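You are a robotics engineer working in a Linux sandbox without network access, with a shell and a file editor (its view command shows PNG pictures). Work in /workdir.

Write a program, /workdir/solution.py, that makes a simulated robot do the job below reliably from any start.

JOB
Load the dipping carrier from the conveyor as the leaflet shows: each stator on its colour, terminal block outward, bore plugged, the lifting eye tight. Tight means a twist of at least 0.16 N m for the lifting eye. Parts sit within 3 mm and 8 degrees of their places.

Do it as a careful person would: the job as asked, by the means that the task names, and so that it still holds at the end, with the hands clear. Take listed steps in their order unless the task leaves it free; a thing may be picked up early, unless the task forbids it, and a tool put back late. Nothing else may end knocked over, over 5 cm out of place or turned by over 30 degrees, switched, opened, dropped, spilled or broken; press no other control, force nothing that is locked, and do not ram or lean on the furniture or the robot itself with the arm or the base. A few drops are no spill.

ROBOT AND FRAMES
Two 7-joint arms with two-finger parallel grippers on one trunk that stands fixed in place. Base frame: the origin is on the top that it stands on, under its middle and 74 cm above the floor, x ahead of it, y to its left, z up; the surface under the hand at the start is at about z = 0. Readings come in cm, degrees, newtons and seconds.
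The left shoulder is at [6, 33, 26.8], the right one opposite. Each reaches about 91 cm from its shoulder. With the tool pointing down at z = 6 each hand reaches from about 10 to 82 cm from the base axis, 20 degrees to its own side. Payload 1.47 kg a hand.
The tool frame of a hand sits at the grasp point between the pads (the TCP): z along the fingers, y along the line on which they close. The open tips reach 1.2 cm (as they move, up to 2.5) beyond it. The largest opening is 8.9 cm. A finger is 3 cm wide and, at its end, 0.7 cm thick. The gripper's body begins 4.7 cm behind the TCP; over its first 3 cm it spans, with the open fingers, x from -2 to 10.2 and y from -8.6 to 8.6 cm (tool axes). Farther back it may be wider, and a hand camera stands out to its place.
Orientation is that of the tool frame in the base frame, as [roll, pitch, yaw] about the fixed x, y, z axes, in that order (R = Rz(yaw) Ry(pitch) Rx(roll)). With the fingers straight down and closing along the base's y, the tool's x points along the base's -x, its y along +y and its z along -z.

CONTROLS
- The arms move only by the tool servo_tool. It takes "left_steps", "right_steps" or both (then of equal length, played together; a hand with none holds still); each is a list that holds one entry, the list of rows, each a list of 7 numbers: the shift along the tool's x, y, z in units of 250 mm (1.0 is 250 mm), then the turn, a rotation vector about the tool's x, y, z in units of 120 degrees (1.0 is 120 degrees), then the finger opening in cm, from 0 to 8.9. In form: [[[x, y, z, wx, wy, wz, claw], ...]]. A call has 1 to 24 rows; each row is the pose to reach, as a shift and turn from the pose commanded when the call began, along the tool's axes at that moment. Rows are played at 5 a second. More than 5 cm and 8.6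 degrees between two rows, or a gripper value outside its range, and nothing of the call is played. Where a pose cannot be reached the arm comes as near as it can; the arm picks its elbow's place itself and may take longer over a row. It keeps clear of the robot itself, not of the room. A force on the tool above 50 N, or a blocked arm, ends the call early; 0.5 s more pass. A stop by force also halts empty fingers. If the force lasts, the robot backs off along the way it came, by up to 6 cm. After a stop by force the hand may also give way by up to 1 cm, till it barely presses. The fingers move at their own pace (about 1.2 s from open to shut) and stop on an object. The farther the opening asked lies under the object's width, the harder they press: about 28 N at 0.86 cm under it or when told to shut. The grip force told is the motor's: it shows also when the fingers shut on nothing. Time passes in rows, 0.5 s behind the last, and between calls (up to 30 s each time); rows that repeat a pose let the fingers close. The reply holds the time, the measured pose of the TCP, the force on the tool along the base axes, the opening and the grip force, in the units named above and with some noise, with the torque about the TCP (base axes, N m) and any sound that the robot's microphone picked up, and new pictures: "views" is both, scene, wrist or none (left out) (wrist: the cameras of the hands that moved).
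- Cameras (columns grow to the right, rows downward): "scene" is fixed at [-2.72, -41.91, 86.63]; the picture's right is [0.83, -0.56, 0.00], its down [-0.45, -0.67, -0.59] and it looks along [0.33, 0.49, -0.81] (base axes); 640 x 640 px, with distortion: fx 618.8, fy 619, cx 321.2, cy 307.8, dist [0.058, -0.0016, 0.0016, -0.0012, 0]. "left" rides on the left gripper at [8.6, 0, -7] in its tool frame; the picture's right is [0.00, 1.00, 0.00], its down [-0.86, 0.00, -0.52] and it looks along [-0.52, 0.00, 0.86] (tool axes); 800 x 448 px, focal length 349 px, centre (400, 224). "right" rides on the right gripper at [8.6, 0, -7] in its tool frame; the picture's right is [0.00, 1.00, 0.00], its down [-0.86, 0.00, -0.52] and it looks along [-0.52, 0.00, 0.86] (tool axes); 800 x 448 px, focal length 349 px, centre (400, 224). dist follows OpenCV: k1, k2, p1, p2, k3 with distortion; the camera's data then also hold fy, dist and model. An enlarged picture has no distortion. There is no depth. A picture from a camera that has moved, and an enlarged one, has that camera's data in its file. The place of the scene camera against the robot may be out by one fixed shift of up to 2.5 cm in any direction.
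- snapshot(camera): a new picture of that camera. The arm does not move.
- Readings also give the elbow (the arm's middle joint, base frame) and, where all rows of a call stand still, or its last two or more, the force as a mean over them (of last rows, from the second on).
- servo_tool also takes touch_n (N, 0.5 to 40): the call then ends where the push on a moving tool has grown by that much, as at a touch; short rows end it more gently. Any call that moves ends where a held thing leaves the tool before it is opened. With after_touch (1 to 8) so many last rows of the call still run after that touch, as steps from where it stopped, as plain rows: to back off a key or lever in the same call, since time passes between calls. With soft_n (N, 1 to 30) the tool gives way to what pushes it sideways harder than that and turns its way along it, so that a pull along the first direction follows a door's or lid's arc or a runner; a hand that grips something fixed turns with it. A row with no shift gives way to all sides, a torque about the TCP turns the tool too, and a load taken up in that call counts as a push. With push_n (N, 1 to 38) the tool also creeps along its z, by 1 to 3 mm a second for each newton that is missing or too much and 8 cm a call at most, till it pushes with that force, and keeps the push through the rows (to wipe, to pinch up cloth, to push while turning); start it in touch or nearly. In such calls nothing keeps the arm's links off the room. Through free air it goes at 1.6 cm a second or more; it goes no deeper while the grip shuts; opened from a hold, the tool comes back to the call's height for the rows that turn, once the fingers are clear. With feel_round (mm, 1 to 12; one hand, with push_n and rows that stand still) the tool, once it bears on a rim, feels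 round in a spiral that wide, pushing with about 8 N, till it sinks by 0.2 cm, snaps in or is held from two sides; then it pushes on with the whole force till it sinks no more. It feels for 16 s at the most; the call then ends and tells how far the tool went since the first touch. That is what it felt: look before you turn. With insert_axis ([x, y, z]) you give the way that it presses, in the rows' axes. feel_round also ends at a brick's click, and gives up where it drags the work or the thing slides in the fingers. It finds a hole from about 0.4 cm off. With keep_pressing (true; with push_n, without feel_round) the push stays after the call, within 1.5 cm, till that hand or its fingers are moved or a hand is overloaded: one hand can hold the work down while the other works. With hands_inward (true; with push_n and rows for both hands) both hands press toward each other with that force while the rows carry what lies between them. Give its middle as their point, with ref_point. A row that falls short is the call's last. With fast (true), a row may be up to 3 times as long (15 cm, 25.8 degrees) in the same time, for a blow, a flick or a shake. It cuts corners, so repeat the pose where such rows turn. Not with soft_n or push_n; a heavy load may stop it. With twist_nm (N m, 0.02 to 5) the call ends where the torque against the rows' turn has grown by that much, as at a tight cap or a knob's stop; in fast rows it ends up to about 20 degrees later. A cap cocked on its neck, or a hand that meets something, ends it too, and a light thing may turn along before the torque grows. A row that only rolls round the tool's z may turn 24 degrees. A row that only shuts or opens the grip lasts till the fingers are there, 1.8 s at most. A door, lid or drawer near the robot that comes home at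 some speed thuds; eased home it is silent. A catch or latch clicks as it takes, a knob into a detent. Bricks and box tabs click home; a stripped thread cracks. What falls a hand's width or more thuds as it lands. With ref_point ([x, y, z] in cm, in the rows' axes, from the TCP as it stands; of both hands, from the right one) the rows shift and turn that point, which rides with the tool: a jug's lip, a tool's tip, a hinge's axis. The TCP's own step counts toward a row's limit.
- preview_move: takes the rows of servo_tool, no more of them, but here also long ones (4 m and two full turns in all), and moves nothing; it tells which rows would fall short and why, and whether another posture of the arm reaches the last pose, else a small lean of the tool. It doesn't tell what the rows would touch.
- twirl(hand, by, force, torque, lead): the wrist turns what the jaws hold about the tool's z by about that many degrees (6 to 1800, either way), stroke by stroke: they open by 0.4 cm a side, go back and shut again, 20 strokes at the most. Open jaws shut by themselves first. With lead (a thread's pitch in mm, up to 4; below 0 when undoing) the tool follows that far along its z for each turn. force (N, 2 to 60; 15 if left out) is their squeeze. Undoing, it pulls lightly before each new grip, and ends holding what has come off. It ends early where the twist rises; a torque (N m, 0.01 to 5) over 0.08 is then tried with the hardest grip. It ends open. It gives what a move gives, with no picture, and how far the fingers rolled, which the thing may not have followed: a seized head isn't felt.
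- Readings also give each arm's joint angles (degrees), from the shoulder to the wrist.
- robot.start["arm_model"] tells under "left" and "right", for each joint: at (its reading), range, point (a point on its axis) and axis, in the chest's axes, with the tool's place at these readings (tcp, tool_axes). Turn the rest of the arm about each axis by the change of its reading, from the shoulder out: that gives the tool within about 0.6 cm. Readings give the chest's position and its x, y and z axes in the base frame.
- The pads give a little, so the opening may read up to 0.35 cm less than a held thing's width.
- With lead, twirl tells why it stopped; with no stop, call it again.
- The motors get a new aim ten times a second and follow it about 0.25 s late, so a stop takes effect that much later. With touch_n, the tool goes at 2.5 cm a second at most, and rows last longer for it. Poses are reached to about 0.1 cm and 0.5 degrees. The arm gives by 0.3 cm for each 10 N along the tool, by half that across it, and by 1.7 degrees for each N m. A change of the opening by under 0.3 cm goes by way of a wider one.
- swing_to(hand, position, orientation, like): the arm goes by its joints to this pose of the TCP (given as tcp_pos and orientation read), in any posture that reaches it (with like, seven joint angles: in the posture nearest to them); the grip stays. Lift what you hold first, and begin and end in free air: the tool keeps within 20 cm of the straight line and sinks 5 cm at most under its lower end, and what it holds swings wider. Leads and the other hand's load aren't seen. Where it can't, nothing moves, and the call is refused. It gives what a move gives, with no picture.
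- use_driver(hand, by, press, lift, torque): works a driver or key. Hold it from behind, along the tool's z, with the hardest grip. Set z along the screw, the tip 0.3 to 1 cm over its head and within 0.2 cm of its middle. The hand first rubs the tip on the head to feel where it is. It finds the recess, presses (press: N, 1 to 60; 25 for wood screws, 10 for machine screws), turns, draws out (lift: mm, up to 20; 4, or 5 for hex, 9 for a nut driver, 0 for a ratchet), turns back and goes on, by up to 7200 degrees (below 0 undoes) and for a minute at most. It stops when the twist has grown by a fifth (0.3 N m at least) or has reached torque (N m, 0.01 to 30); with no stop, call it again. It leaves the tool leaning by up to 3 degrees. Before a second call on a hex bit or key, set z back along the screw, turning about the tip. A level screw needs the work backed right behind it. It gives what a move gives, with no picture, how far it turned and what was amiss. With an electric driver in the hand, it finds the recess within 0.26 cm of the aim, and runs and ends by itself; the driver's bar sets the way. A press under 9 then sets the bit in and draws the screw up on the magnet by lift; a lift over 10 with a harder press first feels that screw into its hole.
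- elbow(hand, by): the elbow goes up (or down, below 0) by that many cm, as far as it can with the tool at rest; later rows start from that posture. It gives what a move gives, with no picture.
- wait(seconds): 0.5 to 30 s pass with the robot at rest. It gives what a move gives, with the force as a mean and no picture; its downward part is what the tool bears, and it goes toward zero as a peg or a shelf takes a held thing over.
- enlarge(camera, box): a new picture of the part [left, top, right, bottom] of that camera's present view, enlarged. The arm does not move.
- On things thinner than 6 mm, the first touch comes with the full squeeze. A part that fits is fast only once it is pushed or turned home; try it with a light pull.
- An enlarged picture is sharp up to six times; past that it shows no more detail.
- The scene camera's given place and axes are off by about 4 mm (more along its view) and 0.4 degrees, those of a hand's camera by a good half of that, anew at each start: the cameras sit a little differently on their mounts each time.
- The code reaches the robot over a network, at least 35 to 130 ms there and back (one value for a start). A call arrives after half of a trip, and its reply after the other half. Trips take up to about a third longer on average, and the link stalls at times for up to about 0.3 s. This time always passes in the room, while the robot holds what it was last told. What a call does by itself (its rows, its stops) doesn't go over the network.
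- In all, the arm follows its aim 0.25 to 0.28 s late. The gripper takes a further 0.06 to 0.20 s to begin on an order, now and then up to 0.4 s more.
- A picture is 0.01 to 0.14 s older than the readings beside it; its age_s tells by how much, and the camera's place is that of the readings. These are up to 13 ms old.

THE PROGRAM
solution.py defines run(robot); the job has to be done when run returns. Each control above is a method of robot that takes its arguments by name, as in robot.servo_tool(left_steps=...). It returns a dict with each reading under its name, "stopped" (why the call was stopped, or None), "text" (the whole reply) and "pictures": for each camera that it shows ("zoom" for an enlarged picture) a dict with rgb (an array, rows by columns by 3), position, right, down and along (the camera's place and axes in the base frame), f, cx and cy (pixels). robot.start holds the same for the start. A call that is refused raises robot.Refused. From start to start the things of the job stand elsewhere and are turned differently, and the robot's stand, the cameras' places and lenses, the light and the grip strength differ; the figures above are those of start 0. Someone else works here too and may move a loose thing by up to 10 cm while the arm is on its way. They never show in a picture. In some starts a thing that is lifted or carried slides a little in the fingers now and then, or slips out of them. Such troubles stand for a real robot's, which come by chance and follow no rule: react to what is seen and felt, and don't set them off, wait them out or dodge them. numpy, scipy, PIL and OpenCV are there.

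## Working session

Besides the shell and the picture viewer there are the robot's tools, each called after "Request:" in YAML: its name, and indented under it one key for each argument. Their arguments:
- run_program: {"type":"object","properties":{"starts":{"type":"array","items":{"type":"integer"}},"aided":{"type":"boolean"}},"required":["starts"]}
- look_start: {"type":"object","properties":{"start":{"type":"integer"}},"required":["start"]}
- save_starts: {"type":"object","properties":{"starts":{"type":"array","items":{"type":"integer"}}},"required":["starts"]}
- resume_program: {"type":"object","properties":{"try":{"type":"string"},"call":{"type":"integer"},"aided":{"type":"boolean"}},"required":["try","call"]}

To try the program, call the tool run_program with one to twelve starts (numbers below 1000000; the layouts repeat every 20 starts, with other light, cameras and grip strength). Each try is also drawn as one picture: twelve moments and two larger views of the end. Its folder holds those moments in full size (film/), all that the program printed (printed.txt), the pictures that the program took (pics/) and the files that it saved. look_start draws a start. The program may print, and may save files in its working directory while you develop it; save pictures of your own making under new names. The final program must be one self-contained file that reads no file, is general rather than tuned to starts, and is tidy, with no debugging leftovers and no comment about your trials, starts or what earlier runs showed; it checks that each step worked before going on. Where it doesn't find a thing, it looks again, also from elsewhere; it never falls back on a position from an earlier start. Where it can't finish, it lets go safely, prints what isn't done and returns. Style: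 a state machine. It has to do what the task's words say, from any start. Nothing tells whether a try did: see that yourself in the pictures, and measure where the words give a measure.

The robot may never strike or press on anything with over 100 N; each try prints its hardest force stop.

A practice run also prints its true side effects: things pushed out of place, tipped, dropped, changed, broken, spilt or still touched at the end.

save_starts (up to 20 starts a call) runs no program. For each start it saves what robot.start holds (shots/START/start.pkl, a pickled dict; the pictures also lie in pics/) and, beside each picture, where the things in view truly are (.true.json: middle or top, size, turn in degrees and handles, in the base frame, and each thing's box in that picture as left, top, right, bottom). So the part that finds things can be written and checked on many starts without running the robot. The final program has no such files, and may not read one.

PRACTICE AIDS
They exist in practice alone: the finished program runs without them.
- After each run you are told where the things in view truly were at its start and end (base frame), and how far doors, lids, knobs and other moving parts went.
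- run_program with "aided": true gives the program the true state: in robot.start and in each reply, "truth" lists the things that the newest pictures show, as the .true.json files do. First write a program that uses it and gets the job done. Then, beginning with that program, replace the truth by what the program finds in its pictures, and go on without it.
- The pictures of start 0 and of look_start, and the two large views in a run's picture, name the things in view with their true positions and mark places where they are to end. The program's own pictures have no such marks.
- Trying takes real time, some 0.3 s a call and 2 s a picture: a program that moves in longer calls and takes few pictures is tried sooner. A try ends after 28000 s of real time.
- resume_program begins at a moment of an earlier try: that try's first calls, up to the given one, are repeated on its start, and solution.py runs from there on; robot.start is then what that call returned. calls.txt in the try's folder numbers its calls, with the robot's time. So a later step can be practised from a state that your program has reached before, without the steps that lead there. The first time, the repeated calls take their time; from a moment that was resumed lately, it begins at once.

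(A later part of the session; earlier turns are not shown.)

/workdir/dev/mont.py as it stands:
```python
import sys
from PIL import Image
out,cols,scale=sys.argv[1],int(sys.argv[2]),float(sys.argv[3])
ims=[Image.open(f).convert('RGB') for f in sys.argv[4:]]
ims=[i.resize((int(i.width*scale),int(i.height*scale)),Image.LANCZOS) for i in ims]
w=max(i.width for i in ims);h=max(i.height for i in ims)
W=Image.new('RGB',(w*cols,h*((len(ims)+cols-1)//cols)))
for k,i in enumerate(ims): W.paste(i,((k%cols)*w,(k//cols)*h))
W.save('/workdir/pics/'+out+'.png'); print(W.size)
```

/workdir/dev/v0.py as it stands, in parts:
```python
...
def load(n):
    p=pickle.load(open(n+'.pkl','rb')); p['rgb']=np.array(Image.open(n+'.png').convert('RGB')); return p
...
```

View /workdir/start0/pics/000_scene.png

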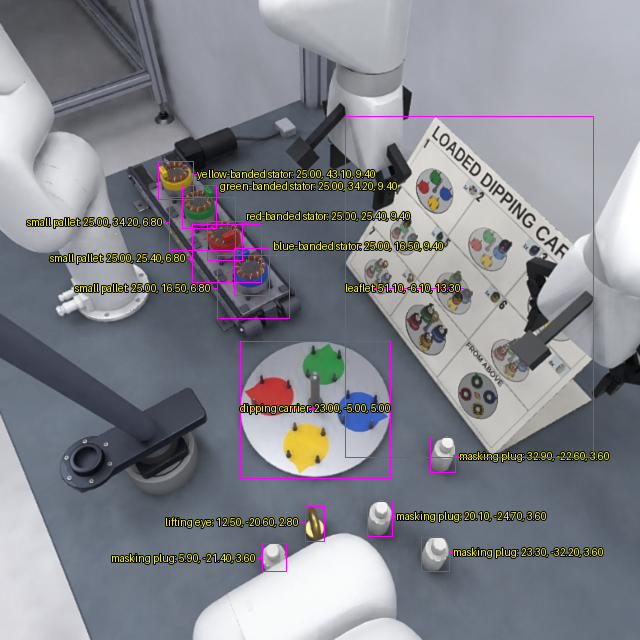

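```bash
cd /workdir && cat tab.py && python3 tab.py; ls runs/005_start1; cd runs/005_start1; python3 ../../dev/mont.py m1 3 0.7 red_pre.png red_grip.png red_over.png red_ppre.png red_pgrip.png red_pover.png e_pre.png e_grip.png e_over.png
```

```text
import json,pickle,glob
for s in range(20):
    T={}
    for c in ['scene','left','right']:
        for t in json.load(open(f'shots/{s}/pics/000_{c}.true.json'))['things']:
            T[(t['name'],tuple(t['centre']))]=t
    d=pickle.load(open(f'shots/{s}/start.pkl','rb'))
    print('==',s,'L',d['left_tcp_pos'],'R',d['right_tcp_pos'],'chest',d['chest position'],d['chest axes'][0],'cam',d['pictures']['scene']['position'],d['pictures']['scene']['f'],d['pictures']['left']['f'],d['pictures']['right']['f'],list(d['pictures']['left'].keys()) if s<2 else '')
    o=[]
    for k in sorted(T):
        t=T[k]
        if 'pallet' in k[0]: continue
        o.append(f"{k[0][:5]}{k[1]}y{t['yaw']:.0f}")
    print('   ',' '.join(o))
    if s<3: print({(t['name'],tuple(t['size'])) for t in T.values()})
== 0 L [38.55, 6.97, 29.59] R [41.5, -27.49, 28.94] chest [0.01, -0.01, 26.8] [1.0, 0.0004, 0.0] cam [ -2.72 -41.91  86.63] 618.8 348.6 348.6 ['position', 'right', 'down', 'along', 'f', 'cx', 'cy', 'age_s', 'rgb']
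    blue-(25.0, 16.5, 9.4)y90 dippi(23.0, -5.0, 5.0)y-90 green(25.0, 34.2, 9.4)y0 leafl(51.1, -6.1, 13.3)y-95 lifti(12.5, -20.6, 2.8)y-109 maski(5.9, -21.4, 3.6)y-134 maski(20.1, -24.7, 3.6)y164 maski(23.3, -32.2, 3.6)y-44 maski(32.9, -22.6, 3.6)y112 red-b(25.0, 25.4, 9.4)y-90 yello(25.0, 43.1, 9.4)y-180
{('blue-banded stator', (5.4, 5.4, 6.1)), ('small pallet', (8.8, 8.6, 3.5)), ('lifting eye', (4.3, 2.6, 5.5)), ('red-banded stator', (5.4, 5.4, 6.1)), ('leaflet', (42.0, 19.3, 26.5)), ('yellow-banded stator', (5.4, 5.4, 6.1)), ('masking plug', (2.9, 2.9, 7.2)), ('dipping carrier', (23.0, 23.0, 9.9)), ('green-banded stator', (5.4, 5.4, 6.1))}
== 1 L [42.05, 19.37, 25.17] R [43.59, -15.62, 29.45] chest [0.01, -0.0, 26.8] [1.0, 0.0004, 0.0] cam [-11.78 -33.62  91.75] 720.6 348.6 348.6 ['position', 'right', 'down', 'along', 'f', 'cx', 'cy', 'age_s', 'rgb']
    blue-(25.0, 26.5, 9.4)y90 dippi(23.0, 5.0, 5.0)y-90 green(25.0, 44.2, 9.4)y0 leafl(50.7, 4.5, 13.3)y-86 lifti(35.9, -25.6, 2.8)y-174 maski(13.1, -14.7, 3.6)y53 maski(23.9, -16.0, 3.6)y150 maski(24.1, -29.4, 3.6)y-5 maski(28.4, -9.7, 3.6)y-179 red-b(25.0, 35.4, 9.4)y-90 yello(25.0, 53.1, 9.4)y-180
{('blue-banded stator', (5.4, 5.4, 6.1)), ('small pallet', (8.8, 8.6, 3.5)), ('lifting eye', (4.3, 2.6, 5.5)), ('red-banded stator', (5.4, 5.4, 6.1)), ('leaflet', (42.0, 19.3, 26.5)), ('yellow-banded stator', (5.4, 5.4, 6.1)), ('masking plug', (2.9, 2.9, 7.2)), ('dipping carrier', (23.0, 23.0, 9.9)), ('green-banded stator', (5.4, 5.4, 6.1))}
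== 2 L [37.65, 51.86, 33.82] R [53.42, -0.59, 24.93] chest [-0.01, -0.01, 26.8] [1.0, 0.0, 0.0] cam [-68.14 184.03 135.62] 872.3 348.6 348.6 
    blue-(30.0, 36.5, 9.4)y90 dippi(28.0, 15.0, 5.0)y-90 green(30.0, 54.2, 9.4)y0 leafl(54.2, 8.1, 13.3)y-86 lifti(18.9, -24.2, 2.8)y-176 maski(7.1, -14.3, 3.6)y-34 maski(36.4, -1.6, 3.6)y-115 red-b(30.0, 45.3, 9.4)y-90 yello(30.0, 63.1, 9.4)y180
{('blue-banded stator', (5.4, 5.4, 6.1)), ('small pallet', (8.8, 8.6, 3.5)), ('lifting eye', (4.3, 2.6, 5.5)), ('red-banded stator', (5.4, 5.4, 6.1)), ('leaflet', (42.0, 19.3, 26.5)), ('yellow-banded stator', (5.4, 5.4, 6.1)), ('masking plug', (2.9, 2.9, 7.2)), ('dipping carrier', (23.0, 23.0, 9.9)), ('green-banded stator', (5.4, 5.4, 6.1))}
== 3 L [38.84, 5.07, 28.88] R [47.7, -45.79, 32.68] chest [-0.01, -0.01, 26.81] [1.0, 0.0004, 0.0] cam [ 1.15 71.91 69.78] 863.8 348.6 348.6 
    blue-(30.0, 16.5, 9.4)y90 dippi(28.0, -5.0, 5.0)y-90 green(30.0, 34.2, 9.4)y0 leafl(53.5, -5.2, 13.3)y-90 lifti(27.8, -49.0, 2.8)y112 maski(27.0, -25.2, 3.6)y-162 maski(37.2, -22.2, 3.6)y39 maski(47.9, -37.0, 3.6)y116 red-b(30.0, 25.4, 9.4)y-90 yello(30.0, 43.1, 9.4)y-180
== 4 L [41.96, 19.53, 27.16] R [44.07, -14.1, 25.08] chest [-0.02, -0.0, 26.81] [1.0, 0.0004, 0.0] cam [-39.99 -36.86 110.96] 754.9 348.6 348.6 
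    blue-(25.0, 26.5, 9.4)y90 dippi(23.0, 5.0, 5.0)y-90 green(25.0, 44.2, 9.4)y0 leafl(52.8, 17.8, 13.3)y-98 lifti(1.0, -16.3, 2.8)y22 maski(13.8, -15.7, 3.6)y79 maski(27.9, -25.1, 3.6)y-173 maski(35.2, -16.0, 3.6)y119 maski(40.6, -8.9, 3.6)y14 red-b(25.0, 35.4, 9.4)y-90 yello(25.0, 53.1, 9.4)y-180
== 5 L [36.06, 15.24, 32.7] R [34.64, -18.29, 34.33] chest [-0.01, 0.0, 26.78] [1.0, 0.0, 0.0] cam [-20.84 -35.94  90.3 ] 637.5 348.6 348.6 
    blue-(30.0, 16.5, 9.4)y90 dippi(28.0, -5.0, 5.0)y-90 green(30.0, 34.2, 9.4)y0 leafl(56.6, -9.5, 13.3)y-91 lifti(25.9, -24.5, 2.8)y-59 maski(11.1, 7.5, 3.6)y-39 maski(20.0, -24.2, 3.6)y142 maski(26.2, -38.4, 3.6)y162 maski(34.5, -27.0, 3.6)y-37 red-b(30.0, 25.3, 9.4)y-90 yello(30.0, 43.1, 9.4)y180
== 6 L [38.81, 5.07, 33.76] R [38.56, -25.58, 29.38] chest [-0.01, -0.01, 26.79] [1.0, 0.0004, 0.0] cam [-10.34  11.58 102.93] 619.9 348.6 348.6 
    blue-(30.0, 16.5, 9.4)y90 dippi(28.0, -5.0, 5.0)y-90 green(30.0, 34.2, 9.4)y0 leafl(53.4, 0.9, 13.3)y-89 lifti(9.3, -21.1, 2.8)y49 maski(20.9, -33.1, 3.6)y-25 maski(23.2, -24.1, 3.6)y87 maski(32.8, -21.7, 3.6)y-8 maski(34.7, -30.0, 3.6)y-133 red-b(30.0, 25.4, 9.4)y-90 yello(30.0, 43.1, 9.4)y-180
== 7 L [41.18, 21.15, 30.88] R [37.02, -12.76, 31.6] chest [0.01, 0.01, 26.81] [1.0, 0.0004, 0.0] cam [-9.6   1.3  75.77] 283.3 348.6 348.6 
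    blue-(25.0, 21.5, 9.4)y90 dippi(23.0, 0.0, 5.0)y-90 green(25.0, 39.2, 9.4)y0 leafl(51.3, -6.4, 13.3)y-77 lifti(21.4, -21.8, 2.8)y-117 maski(4.3, -21.1, 3.6)y-75 maski(5.7, -12.4, 3.6)y-143 maski(17.5, -15.1, 3.6)y-105 maski(25.2, -29.7, 3.6)y113 red-b(25.0, 30.4, 9.4)y-90 yello(25.0, 48.1, 9.4)y-180
== 8 L [36.61, 13.88, 30.93] R [36.05, -15.27, 31.44] chest [0.01, 0.0, 26.81] [1.0, 0.0004, 0.0] cam [ 4.82 87.98 66.22] 872.3 348.6 348.6 
    blue-(35.0, 21.5, 9.4)y90 dippi(33.0, 0.0, 5.0)y-90 green(35.0, 39.2, 9.4)y0 leafl(64.4, 3.1, 13.3)y-89 lifti(35.7, -30.1, 2.8)y1 maski(18.0, -30.8, 3.6)y126 maski(18.8, -15.0, 3.6)y104 maski(26.3, -16.6, 3.6)y-149 maski(34.8, -19.1, 3.6)y-20 red-b(35.0, 30.4, 9.4)y-90 yello(35.0, 48.1, 9.4)y-180
== 9 L [37.79, 10.28, 29.1] R [36.39, -28.6, 31.6] chest [0.01, 0.0, 26.81] [1.0, 0.0004, 0.0] cam [  3.17 -15.12 109.93] 593.1 348.6 348.6 
    blue-(30.0, 16.5, 9.4)y90 dippi(28.0, -5.0, 5.0)y-90 green(30.0, 34.2, 9.4)y0 leafl(59.4, -3.6, 13.3)y-87 lifti(3.1, -10.7, 2.8)y135 maski(24.0, -26.4, 3.6)y-25 maski(26.2, -35.9, 3.6)y-2 maski(38.8, -46.2, 3.6)y49 maski(44.9, -23.2, 3.6)y-168 red-b(30.0, 25.4, 9.4)y-90 yello(30.0, 43.1, 9.4)y-180
== 10 L [38.2, 8.67, 34.58] R [35.36, -16.85, 34.45] chest [0.0, -0.01, 26.79] [1.0, 0.0, 0.0] cam [ 5.0000e-02 -7.4000e+00  1.0742e+02] 496.7 348.6 348.6 
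    blue-(35.0, 21.5, 9.4)y90 dippi(33.0, 0.0, 5.0)y-90 green(35.0, 39.2, 9.4)y0 leafl(56.5, 11.5, 13.3)y-92 lifti(46.2, -23.9, 2.8)y-120 maski(13.4, -15.5, 3.6)y-45 maski(18.2, -28.8, 3.6)y-105 maski(32.9, -18.9, 3.6)y-103 maski(36.8, -34.7, 3.6)y-16 red-b(35.0, 30.3, 9.4)y-90 yello(35.0, 48.1, 9.4)y180
== 11 L [47.23, 26.48, 29.08] R [54.94, -33.0, 29.06] chest [0.01, 0.0, 26.8] [1.0, 0.0, 0.0] cam [ -6.08   5.85 108.83] 537.4 348.6 348.6 
    blue-(25.0, 26.5, 9.4)y90 dippi(23.0, 5.0, 5.0)y-90 green(25.0, 44.2, 9.4)y0 leafl(54.4, 18.4, 13.3)y-94 lifti(16.9, -14.7, 2.8)y-61 maski(7.9, -24.5, 3.6)y-62 maski(22.6, -13.5, 3.6)y18 maski(23.6, -20.6, 3.6)y-90 maski(31.4, -33.5, 3.6)y116 red-b(25.0, 35.3, 9.4)y-90 yello(25.0, 53.1, 9.4)y180
== 12 L [36.1, 15.15, 34.09] R [42.23, -26.33, 26.83] chest [0.02, 0.0, 26.78] [1.0, 0.0004, 0.0] cam [-10.65   4.47 103.45] 559.5 348.6 348.6 
    blue-(35.0, 21.5, 9.4)y90 dippi(33.0, 0.0, 5.0)y-90 green(35.0, 39.2, 9.4)y0 leafl(58.6, 5.7, 13.3)y-82 lifti(18.2, -31.7, 2.8)y83 maski(16.0, -8.0, 3.6)y24 maski(26.9, -18.9, 3.6)y-99 maski(31.2, -34.2, 3.6)y-46 maski(37.5, -28.6, 3.6)y-86 red-b(35.0, 30.4, 9.4)y-90 yello(35.0, 48.1, 9.4)y-180
== 13 L [42.1, 19.21, 27.28] R [36.13, -15.13, 33.78] chest [0.0, -0.01, 26.78] [1.0, 0.0004, 0.0] cam [ 2.03 96.74 36.39] 872.3 348.6 348.6 
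    blue-(25.0, 26.5, 9.4)y90 dippi(23.0, 5.0, 5.0)y-90 green(25.0, 44.2, 9.4)y0 leafl(50.6, 15.3, 13.3)y-97 lifti(40.4, -22.1, 2.8)y34 maski(23.1, -17.1, 3.6)y-158 maski(25.0, -37.7, 3.6)y-177 maski(28.0, -27.1, 3.6)y-123 red-b(25.0, 35.4, 9.4)y-90 yello(25.0, 53.1, 9.4)y-180
== 14 L [46.26, 1.57, 26.26] R [37.79, -26.72, 35.77] chest [-0.01, 0.01, 26.81] [1.0, 0.0004, 0.0] cam [ 9.51 81.06 46.28] 872.3 348.6 348.6 
    blue-(35.0, 11.5, 9.4)y90 dippi(33.0, -10.0, 5.0)y-90 green(35.0, 29.2, 9.4)y0 leafl(64.9, -2.6, 13.3)y-93 lifti(26.5, -32.5, 2.8)y-16 maski(16.5, -37.2, 3.6)y166 maski(20.0, -26.1, 3.6)y-64 maski(33.5, -26.0, 3.6)y-140 maski(49.9, -31.6, 3.6)y-172 red-b(35.0, 20.4, 9.4)y-90 yello(35.0, 38.1, 9.4)y-180
== 15 L [36.49, 14.17, 32.01] R [40.36, -22.67, 31.77] chest [0.01, 0.03, 26.81] [1.0, 0.0004, 0.0] cam [25.38 79.16 69.94] 633.4 348.6 348.6 
    blue-(35.0, 21.5, 9.4)y90 dippi(33.0, 0.0, 5.0)y-90 green(35.0, 39.2, 9.4)y0 leafl(61.5, 1.1, 13.3)y-103 lifti(22.0, -33.2, 2.8)y-111 maski(13.6, -15.0, 3.6)y108 maski(27.9, -34.8, 3.6)y-113 maski(29.6, -21.3, 3.6)y151 maski(39.4, -16.5, 3.6)y143 red-b(35.0, 30.4, 9.4)y-90 yello(35.0, 48.1, 9.4)y-180
== 16 L [35.7, 16.17, 32.64] R [41.55, -20.4, 27.13] chest [0.0, 0.0, 26.81] [1.0, 0.0004, 0.0] cam [-20.72 -39.37  71.39] 608.2 348.6 348.6 
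    blue-(25.0, 21.5, 9.4)y90 dippi(23.0, 0.0, 5.0)y-90 green(25.0, 39.2, 9.4)y0 leafl(50.6, 10.7, 13.3)y-95 lifti(16.8, -21.5, 2.8)y-164 maski(3.4, -20.3, 3.6)y115 maski(25.5, -15.2, 3.6)y-140 maski(29.4, -21.8, 3.6)y14 maski(43.2, -15.5, 3.6)y138 red-b(25.0, 30.4, 9.4)y-90 yello(25.0, 48.1, 9.4)y-180
== 17 L [40.37, 36.97, 31.16] R [38.97, -3.83, 27.74] chest [0.01, -0.0, 26.8] [1.0, 0.0004, 0.0] cam [ -6.11  87.64 126.87] 872.3 348.6 348.6 
    blue-(35.0, 31.5, 9.4)y90 dippi(33.0, 10.0, 5.0)y-90 green(35.0, 49.2, 9.4)y0 leafl(58.3, 16.2, 13.3)y-93 lifti(38.6, -7.2, 2.8)y-59 maski(13.3, -16.6, 3.6)y-82 maski(19.1, -22.9, 3.6)y-20 maski(31.4, -15.5, 3.6)y9 maski(56.2, -18.7, 3.6)y57 red-b(35.0, 40.4, 9.4)y-90 yello(35.0, 58.1, 9.4)y-180
== 18 L [36.65, 13.79, 31.13] R [36.09, -15.24, 32.0] chest [-0.01, 0.02, 26.79] [1.0, 0.0004, 0.0] cam [ 2.18 85.97 63.43] 872.3 348.6 348.6 
    blue-(35.0, 21.5, 9.4)y90 dippi(33.0, 0.0, 5.0)y-90 green(35.0, 39.2, 9.4)y0 leafl(56.8, 12.3, 13.3)y-93 lifti(39.0, -22.4, 2.8)y1 maski(20.5, -32.5, 3.6)y-123 maski(24.7, -26.6, 3.6)y156 maski(41.4, -30.5, 3.6)y153 maski(52.9, -22.3, 3.6)y-39 red-b(35.0, 30.4, 9.4)y-90 yello(35.0, 48.1, 9.4)y-180
== 19 L [46.91, 34.68, 27.04] R [38.01, -9.44, 34.13] chest [0.01, 0.0, 26.78] [1.0, 0.0, 0.0] cam [  3.41  -5.51 108.93] 578.0 348.6 348.6 
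    blue-(35.0, 21.5, 9.4)y90 dippi(33.0, 0.0, 5.0)y-90 green(35.0, 39.2, 9.4)y0 leafl(64.5, 10.9, 13.3)y-85 lifti(45.6, -16.5, 2.8)y-62 maski(11.3, -6.3, 3.6)y-70 maski(12.2, -20.7, 3.6)y68 maski(19.7, 15.9, 3.6)y93 maski(30.7, -20.1, 3.6)y-108 red-b(35.0, 30.3, 9.4)y-90 yello(35.0, 48.1, 9.4)y180
blue_done.pkl
blue_done.png
blue_grip.pkl
blue_grip.png
blue_over.pkl
blue_over.png
blue_pdone.pkl
blue_pdone.png
blue_pgrip.pkl
blue_pgrip.png
blue_pover.pkl
blue_pover.png
blue_ppre.pkl
blue_ppre.png
blue_pre.pkl
blue_pre.png
calls.txt
e_grip.pkl
e_grip.png
e_on.pkl
e_on.png
e_over.pkl
e_over.png
e_pre.pkl
e_pre.png
film
film.png
green_done.pkl
green_done.png
green_grip.pkl
green_grip.png
green_over.pkl
green_over.png
green_pdone.pkl
green_pdone.png
green_pgrip.pkl
green_pgrip.png
green_pover.pkl
green_pover.png
green_ppre.pkl
green_ppre.png
green_pre.pkl
green_pre.png
pics
printed.txt
red_done.pkl
red_done.png
red_grip.pkl
red_grip.png
red_over.pkl
red_over.png
red_pdone.pkl
red_pdone.png
red_pgrip.pkl
red_pgrip.png
red_pover.pkl
red_pover.png
red_ppre.pkl
red_ppre.png
red_pre.pkl
red_pre.png
solution.py
yellow_done.pkl
yellow_done.png
yellow_grip.pkl
yellow_grip.png
yellow_over.pkl
yellow_over.png
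yellow_pdone.pkl
yellow_pdone.png
yellow_pgrip.pkl
yellow_pgrip.png
yellow_pover.pkl
yellow_pover.png
yellow_ppre.pkl
yellow_ppre.png
yellow_pre.pkl
yellow_pre.png
(1680, 939)
```

View /workdir/pics/m1.png

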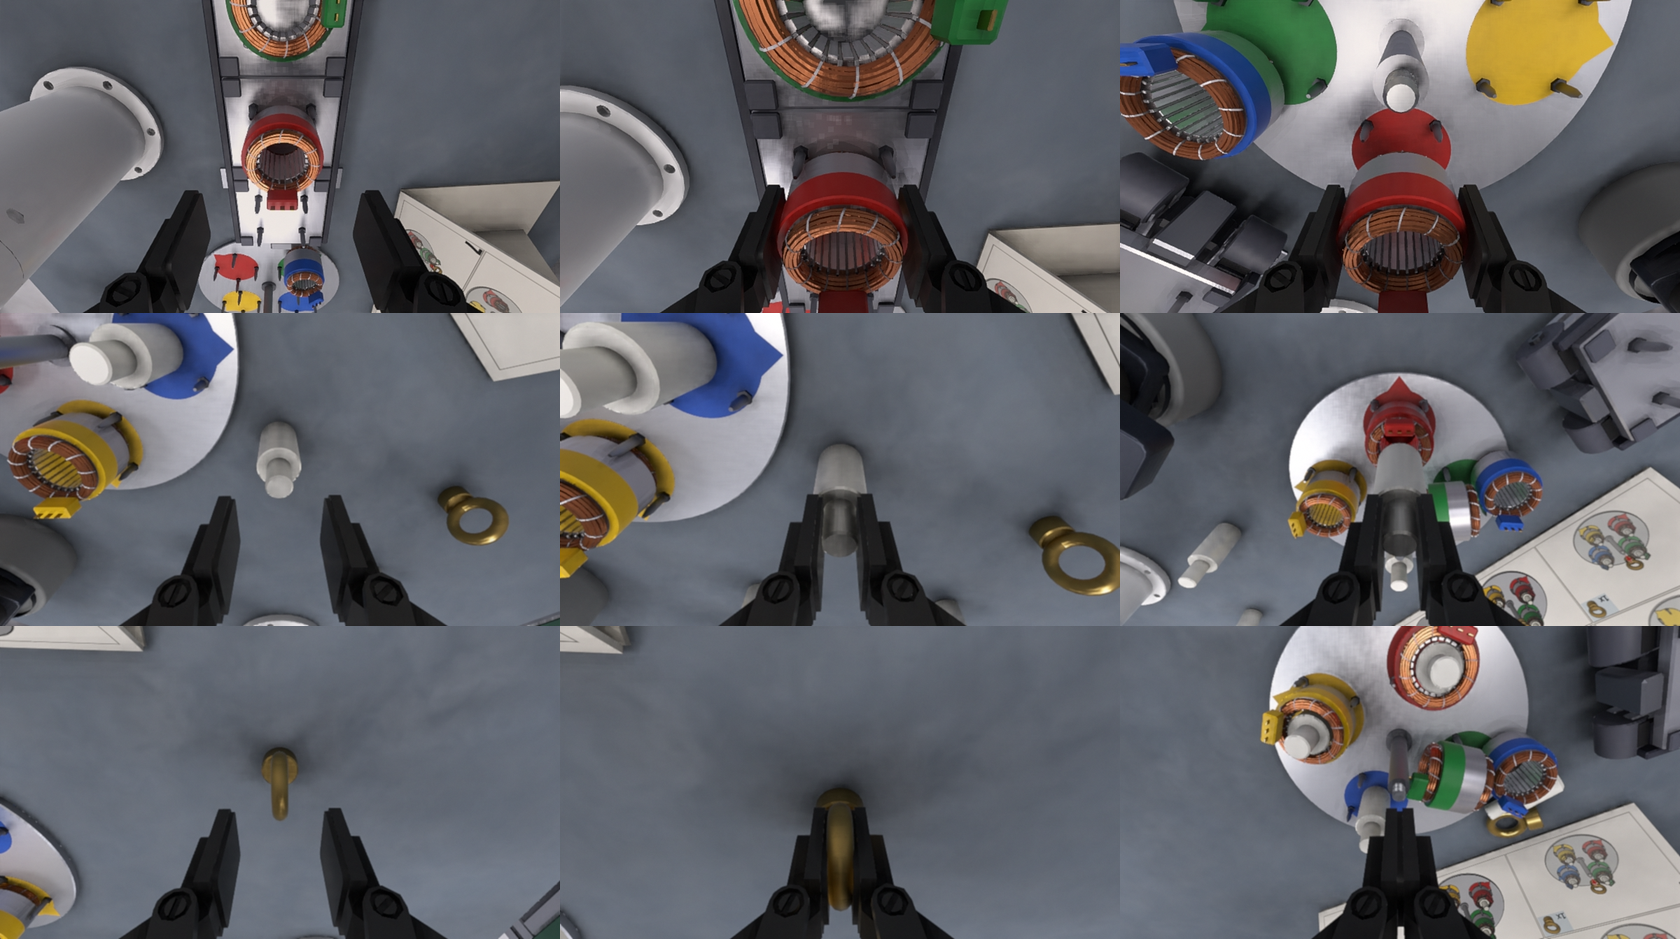

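```bash
cd /workdir && python3 -c "
import pickle
d=pickle.load(open('shots/11/start.pkl','rb'))
for s in ('left','right'):
    m=d['arm_model'][s]; print(m if not isinstance(m,dict) else {k:v for k,v in m.items()})
print([ (i,pickle.load(open(f'shots/{i}/start.pkl','rb'))['right_joint angles'][6],pickle.load(open(f'shots/{i}/start.pkl','rb'))['left_joint angles'][6]) for i in range(20)])
p=pickle.load(open('runs/005_start1/e_over.pkl','rb'))
for t in p['reply']['truth']: print(t)
print(p['last']['text'])
"; cat runs/009_start7/printed.txt | cut -c1-330 | head -50; cd runs/009_start7; python3 ../../dev/mont.py m1 3 0.7 l0.png l1.png r0.png r1.png r2.png lc0.png lc1.png rc2.png rc3.png
```

```text
{'at': [82.75, -29.2, -60.57, 117.9, -25.72, 78.64, -148.98], 'range': [[-175.0, 175.0], [-116.0, 118.0], [-175.0, 175.0], [-3.0, 181.0], [-175.0, 175.0], [-95.0, 178.0], [-175.0, 175.0]], 'point': [[6.0, 33.0, 0.0], [6.0, 33.0, 0.0], [4.2, 47.18, 25.58], [9.02, 45.53, 26.84], [40.7, 30.39, 26.95], [40.7, 30.39, 26.95], [47.22, 26.47, 17.25]], 'axis': [[0.0, 0.0, -1.0], [0.992, 0.1262, 0.0], [0.0616, -0.484, -0.8729], [0.3914, 0.8162, -0.425], [-0.8402, 0.5053, 0.1967], [0.5155, 0.8569, 0.0006], [-0.0006, -0.0004, 1.0]], 'slides': [False, False, False, False, False, False, False], 'tcp': [47.23, 26.48, 2.27], 'tool_axes': [[-1.0, 0.0001, -0.0006], [0.0001, 1.0, 0.0004], [0.0006, 0.0004, -1.0]]}
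{'at': [103.47, -33.52, -84.17, 102.25, -33.6, 82.98, -154.91], 'range': [[-175.0, 175.0], [-116.0, 118.0], [-175.0, 175.0], [-3.0, 181.0], [-175.0, 175.0], [-95.0, 178.0], [-175.0, 175.0]], 'point': [[6.0, -33.0, 0.0], [6.0, -33.0, 0.0], [9.77, -48.73, 24.43], [14.74, -47.08, 24.73], [48.06, -36.22, 26.95], [48.06, -36.22, 26.95], [54.95, -33.0, 17.25]], 'axis': [[0.0, 0.0, 1.0], [-0.9725, -0.2329, 0.0], [0.1286, -0.537, 0.8337], [-0.2919, 0.783, 0.5493], [0.8989, 0.4208, -0.1222], [-0.424, 0.9057, 0.0], [0.0, 0.0, -1.0]], 'slides': [False, False, False, False, False, False, False], 'tcp': [54.95, -33.0, 2.27], 'tool_axes': [[-1.0, 0.0, 0.0], [0.0, 1.0, 0.0], [0.0, 0.0, -1.0]]}
[(0, -135.2, -141.1), (1, -139.1, -154.8), (2, -139.5, 141.7), (3, 156.6, -139.6), (4, -145.5, -154.8), (5, -138.3, -138.2), (6, -138.1, -140.3), (7, -137.6, -144.1), (8, -138.0, -138.2), (9, -138.8, -142.1), (10, -137.9, -142.9), (11, -154.9, -149.0), (12, -147.2, -138.4), (13, -139.1, -154.6), (14, -139.4, -140.6), (15, -138.7, -138.3), (16, -138.3, -138.1), (17, -138.9, -158.2), (18, -138.2, -138.2), (19, -141.6, 162.4)]
{'name': 'blue-banded stator', 'centre': [28.4, 13.4, 3.8], 'size': [5.4, 5.4, 6.1], 'yaw': -50.0, 'tilt': 0, 'foot_top_z': [0.7, 6.8]}
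{'name': 'red-banded stator', 'centre': [18.1, 9.9, 3.8], 'size': [5.4, 5.4, 6.1], 'yaw': 135.0, 'tilt': 0, 'foot_top_z': [0.7, 6.8]}
{'name': 'green-banded stator', 'centre': [25.9, 7.8, 4.7], 'size': [5.4, 5.4, 6.1], 'yaw': -30.0, 'tilt': 89, 'foot_top_z': [1.6, 7.8]}
{'name': 'yellow-banded stator', 'centre': [18.3, 0.2, 3.8], 'size': [5.4, 5.4, 6.1], 'yaw': -135.0, 'tilt': 0, 'foot_top_z': [0.7, 6.8]}
{'name': 'masking plug', 'centre': [27.6, 0.3, 4.3], 'size': [2.9, 2.9, 7.2], 'yaw': -119.0, 'tilt': 0, 'foot_top_z': [0.7, 7.9]}
{'name': 'masking plug', 'centre': [18.1, 10.0, 4.3], 'size': [2.9, 2.9, 7.2], 'yaw': -95.0, 'tilt': 0, 'foot_top_z': [0.7, 7.9]}
{'name': 'masking plug', 'centre': [33.1, 13.8, 1.4], 'size': [2.9, 2.9, 7.2], 'yaw': 13.0, 'tilt': 90, 'foot_top_z': [-0.3, 3.1]}
{'name': 'masking plug', 'centre': [18.3, 0.3, 4.3], 'size': [2.9, 2.9, 7.2], 'yaw': 31.0, 'tilt': 0, 'foot_top_z': [0.7, 7.9]}
{'name': 'lifting eye', 'centre': [36.6, 12.4, 1.0], 'size': [4.3, 2.6, 5.5], 'yaw': 7.0, 'tilt': 102, 'foot_top_z': [-0.9, 2.9]}
{'name': 'dipping carrier', 'centre': [23.0, 5.0, 5.0], 'size': [23.0, 23.0, 9.9], 'yaw': -90.0, 'tilt': 0, 'foot_top_z': [0.0, 9.9]}
{'name': 'small pallet', 'centre': [25.0, 26.5, 6.8], 'size': [8.8, 8.6, 3.5], 'yaw': -90.0, 'tilt': 0, 'foot_top_z': [5.0, 8.5]}
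{'name': 'small pallet', 'centre': [24.9, 44.2, 6.8], 'size': [8.8, 8.6, 3.5], 'yaw': -90.0, 'tilt': 0, 'foot_top_z': [5.0, 8.5]}
{'name': 'small pallet', 'centre': [25.0, 53.1, 6.8], 'size': [8.8, 8.6, 3.5], 'yaw': -90.0, 'tilt': 0, 'foot_top_z': [5.0, 8.5]}
{'name': 'small pallet', 'centre': [24.8, 35.4, 6.8], 'size': [8.8, 8.6, 3.5], 'yaw': -90.0, 'tilt': 0, 'foot_top_z': [5.0, 8.5]}
{'name': 'leaflet', 'centre': [50.8, 4.5, 13.3], 'size': [42.0, 19.3, 26.5], 'yaw': -86.0, 'tilt': 0, 'foot_top_z': [0.0, 26.5]}
clock: 233.5
left_tcp_pos: [30.17, 44.86, 29.79]
left_orientation: [179.8, 0.0, 0.0]
left_force: [-0.5, -0.7, 0.5]
left_mean force: [-0.06, 0.25, -0.33]
left_moment: [-0.04, 0.03, 0.02]
left_grip_width: 6.98
left_gripper_force: 0.0
left_joint angles: [-7.9, -43.3, -13.0, 140.6, -8.7, 82.1, -16.3]
left_elbow: [-10.39, 31.79, 51.37]
right_tcp_pos: [23.0, 5.09, 15.29]
right_orientation: [-179.7, -0.5, 155.9]
right_force: [0.2, 0.5, -0.3]
right_mean force: [0.19, 0.09, 0.03]
right_moment: [-0.02, 0.01, 0.0]
right_grip_width: 0.01
right_gripper_force: 22.8
right_joint angles: [92.0, -4.5, -26.1, 134.6, -2.0, 49.7, -88.5]
right_elbow: [8.0, -30.62, 56.33]
right joints allow a turn about the tool's z of: [260.0, -90.0]
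chest position: [0.01, -0.0, 26.8]
chest axes: [[1.0, 0.0, 0.0], [0.0, 1.0, 0.0], [0.0, 0.0, 1.0]]
short right [18, -14, 32] [ 17.77  -14.47   32.02   20.213  15.      0.098] [9.8, -78.0, 26.3, 148.1, 26.1, 91.7, 3.6]
(1680, 939)
```

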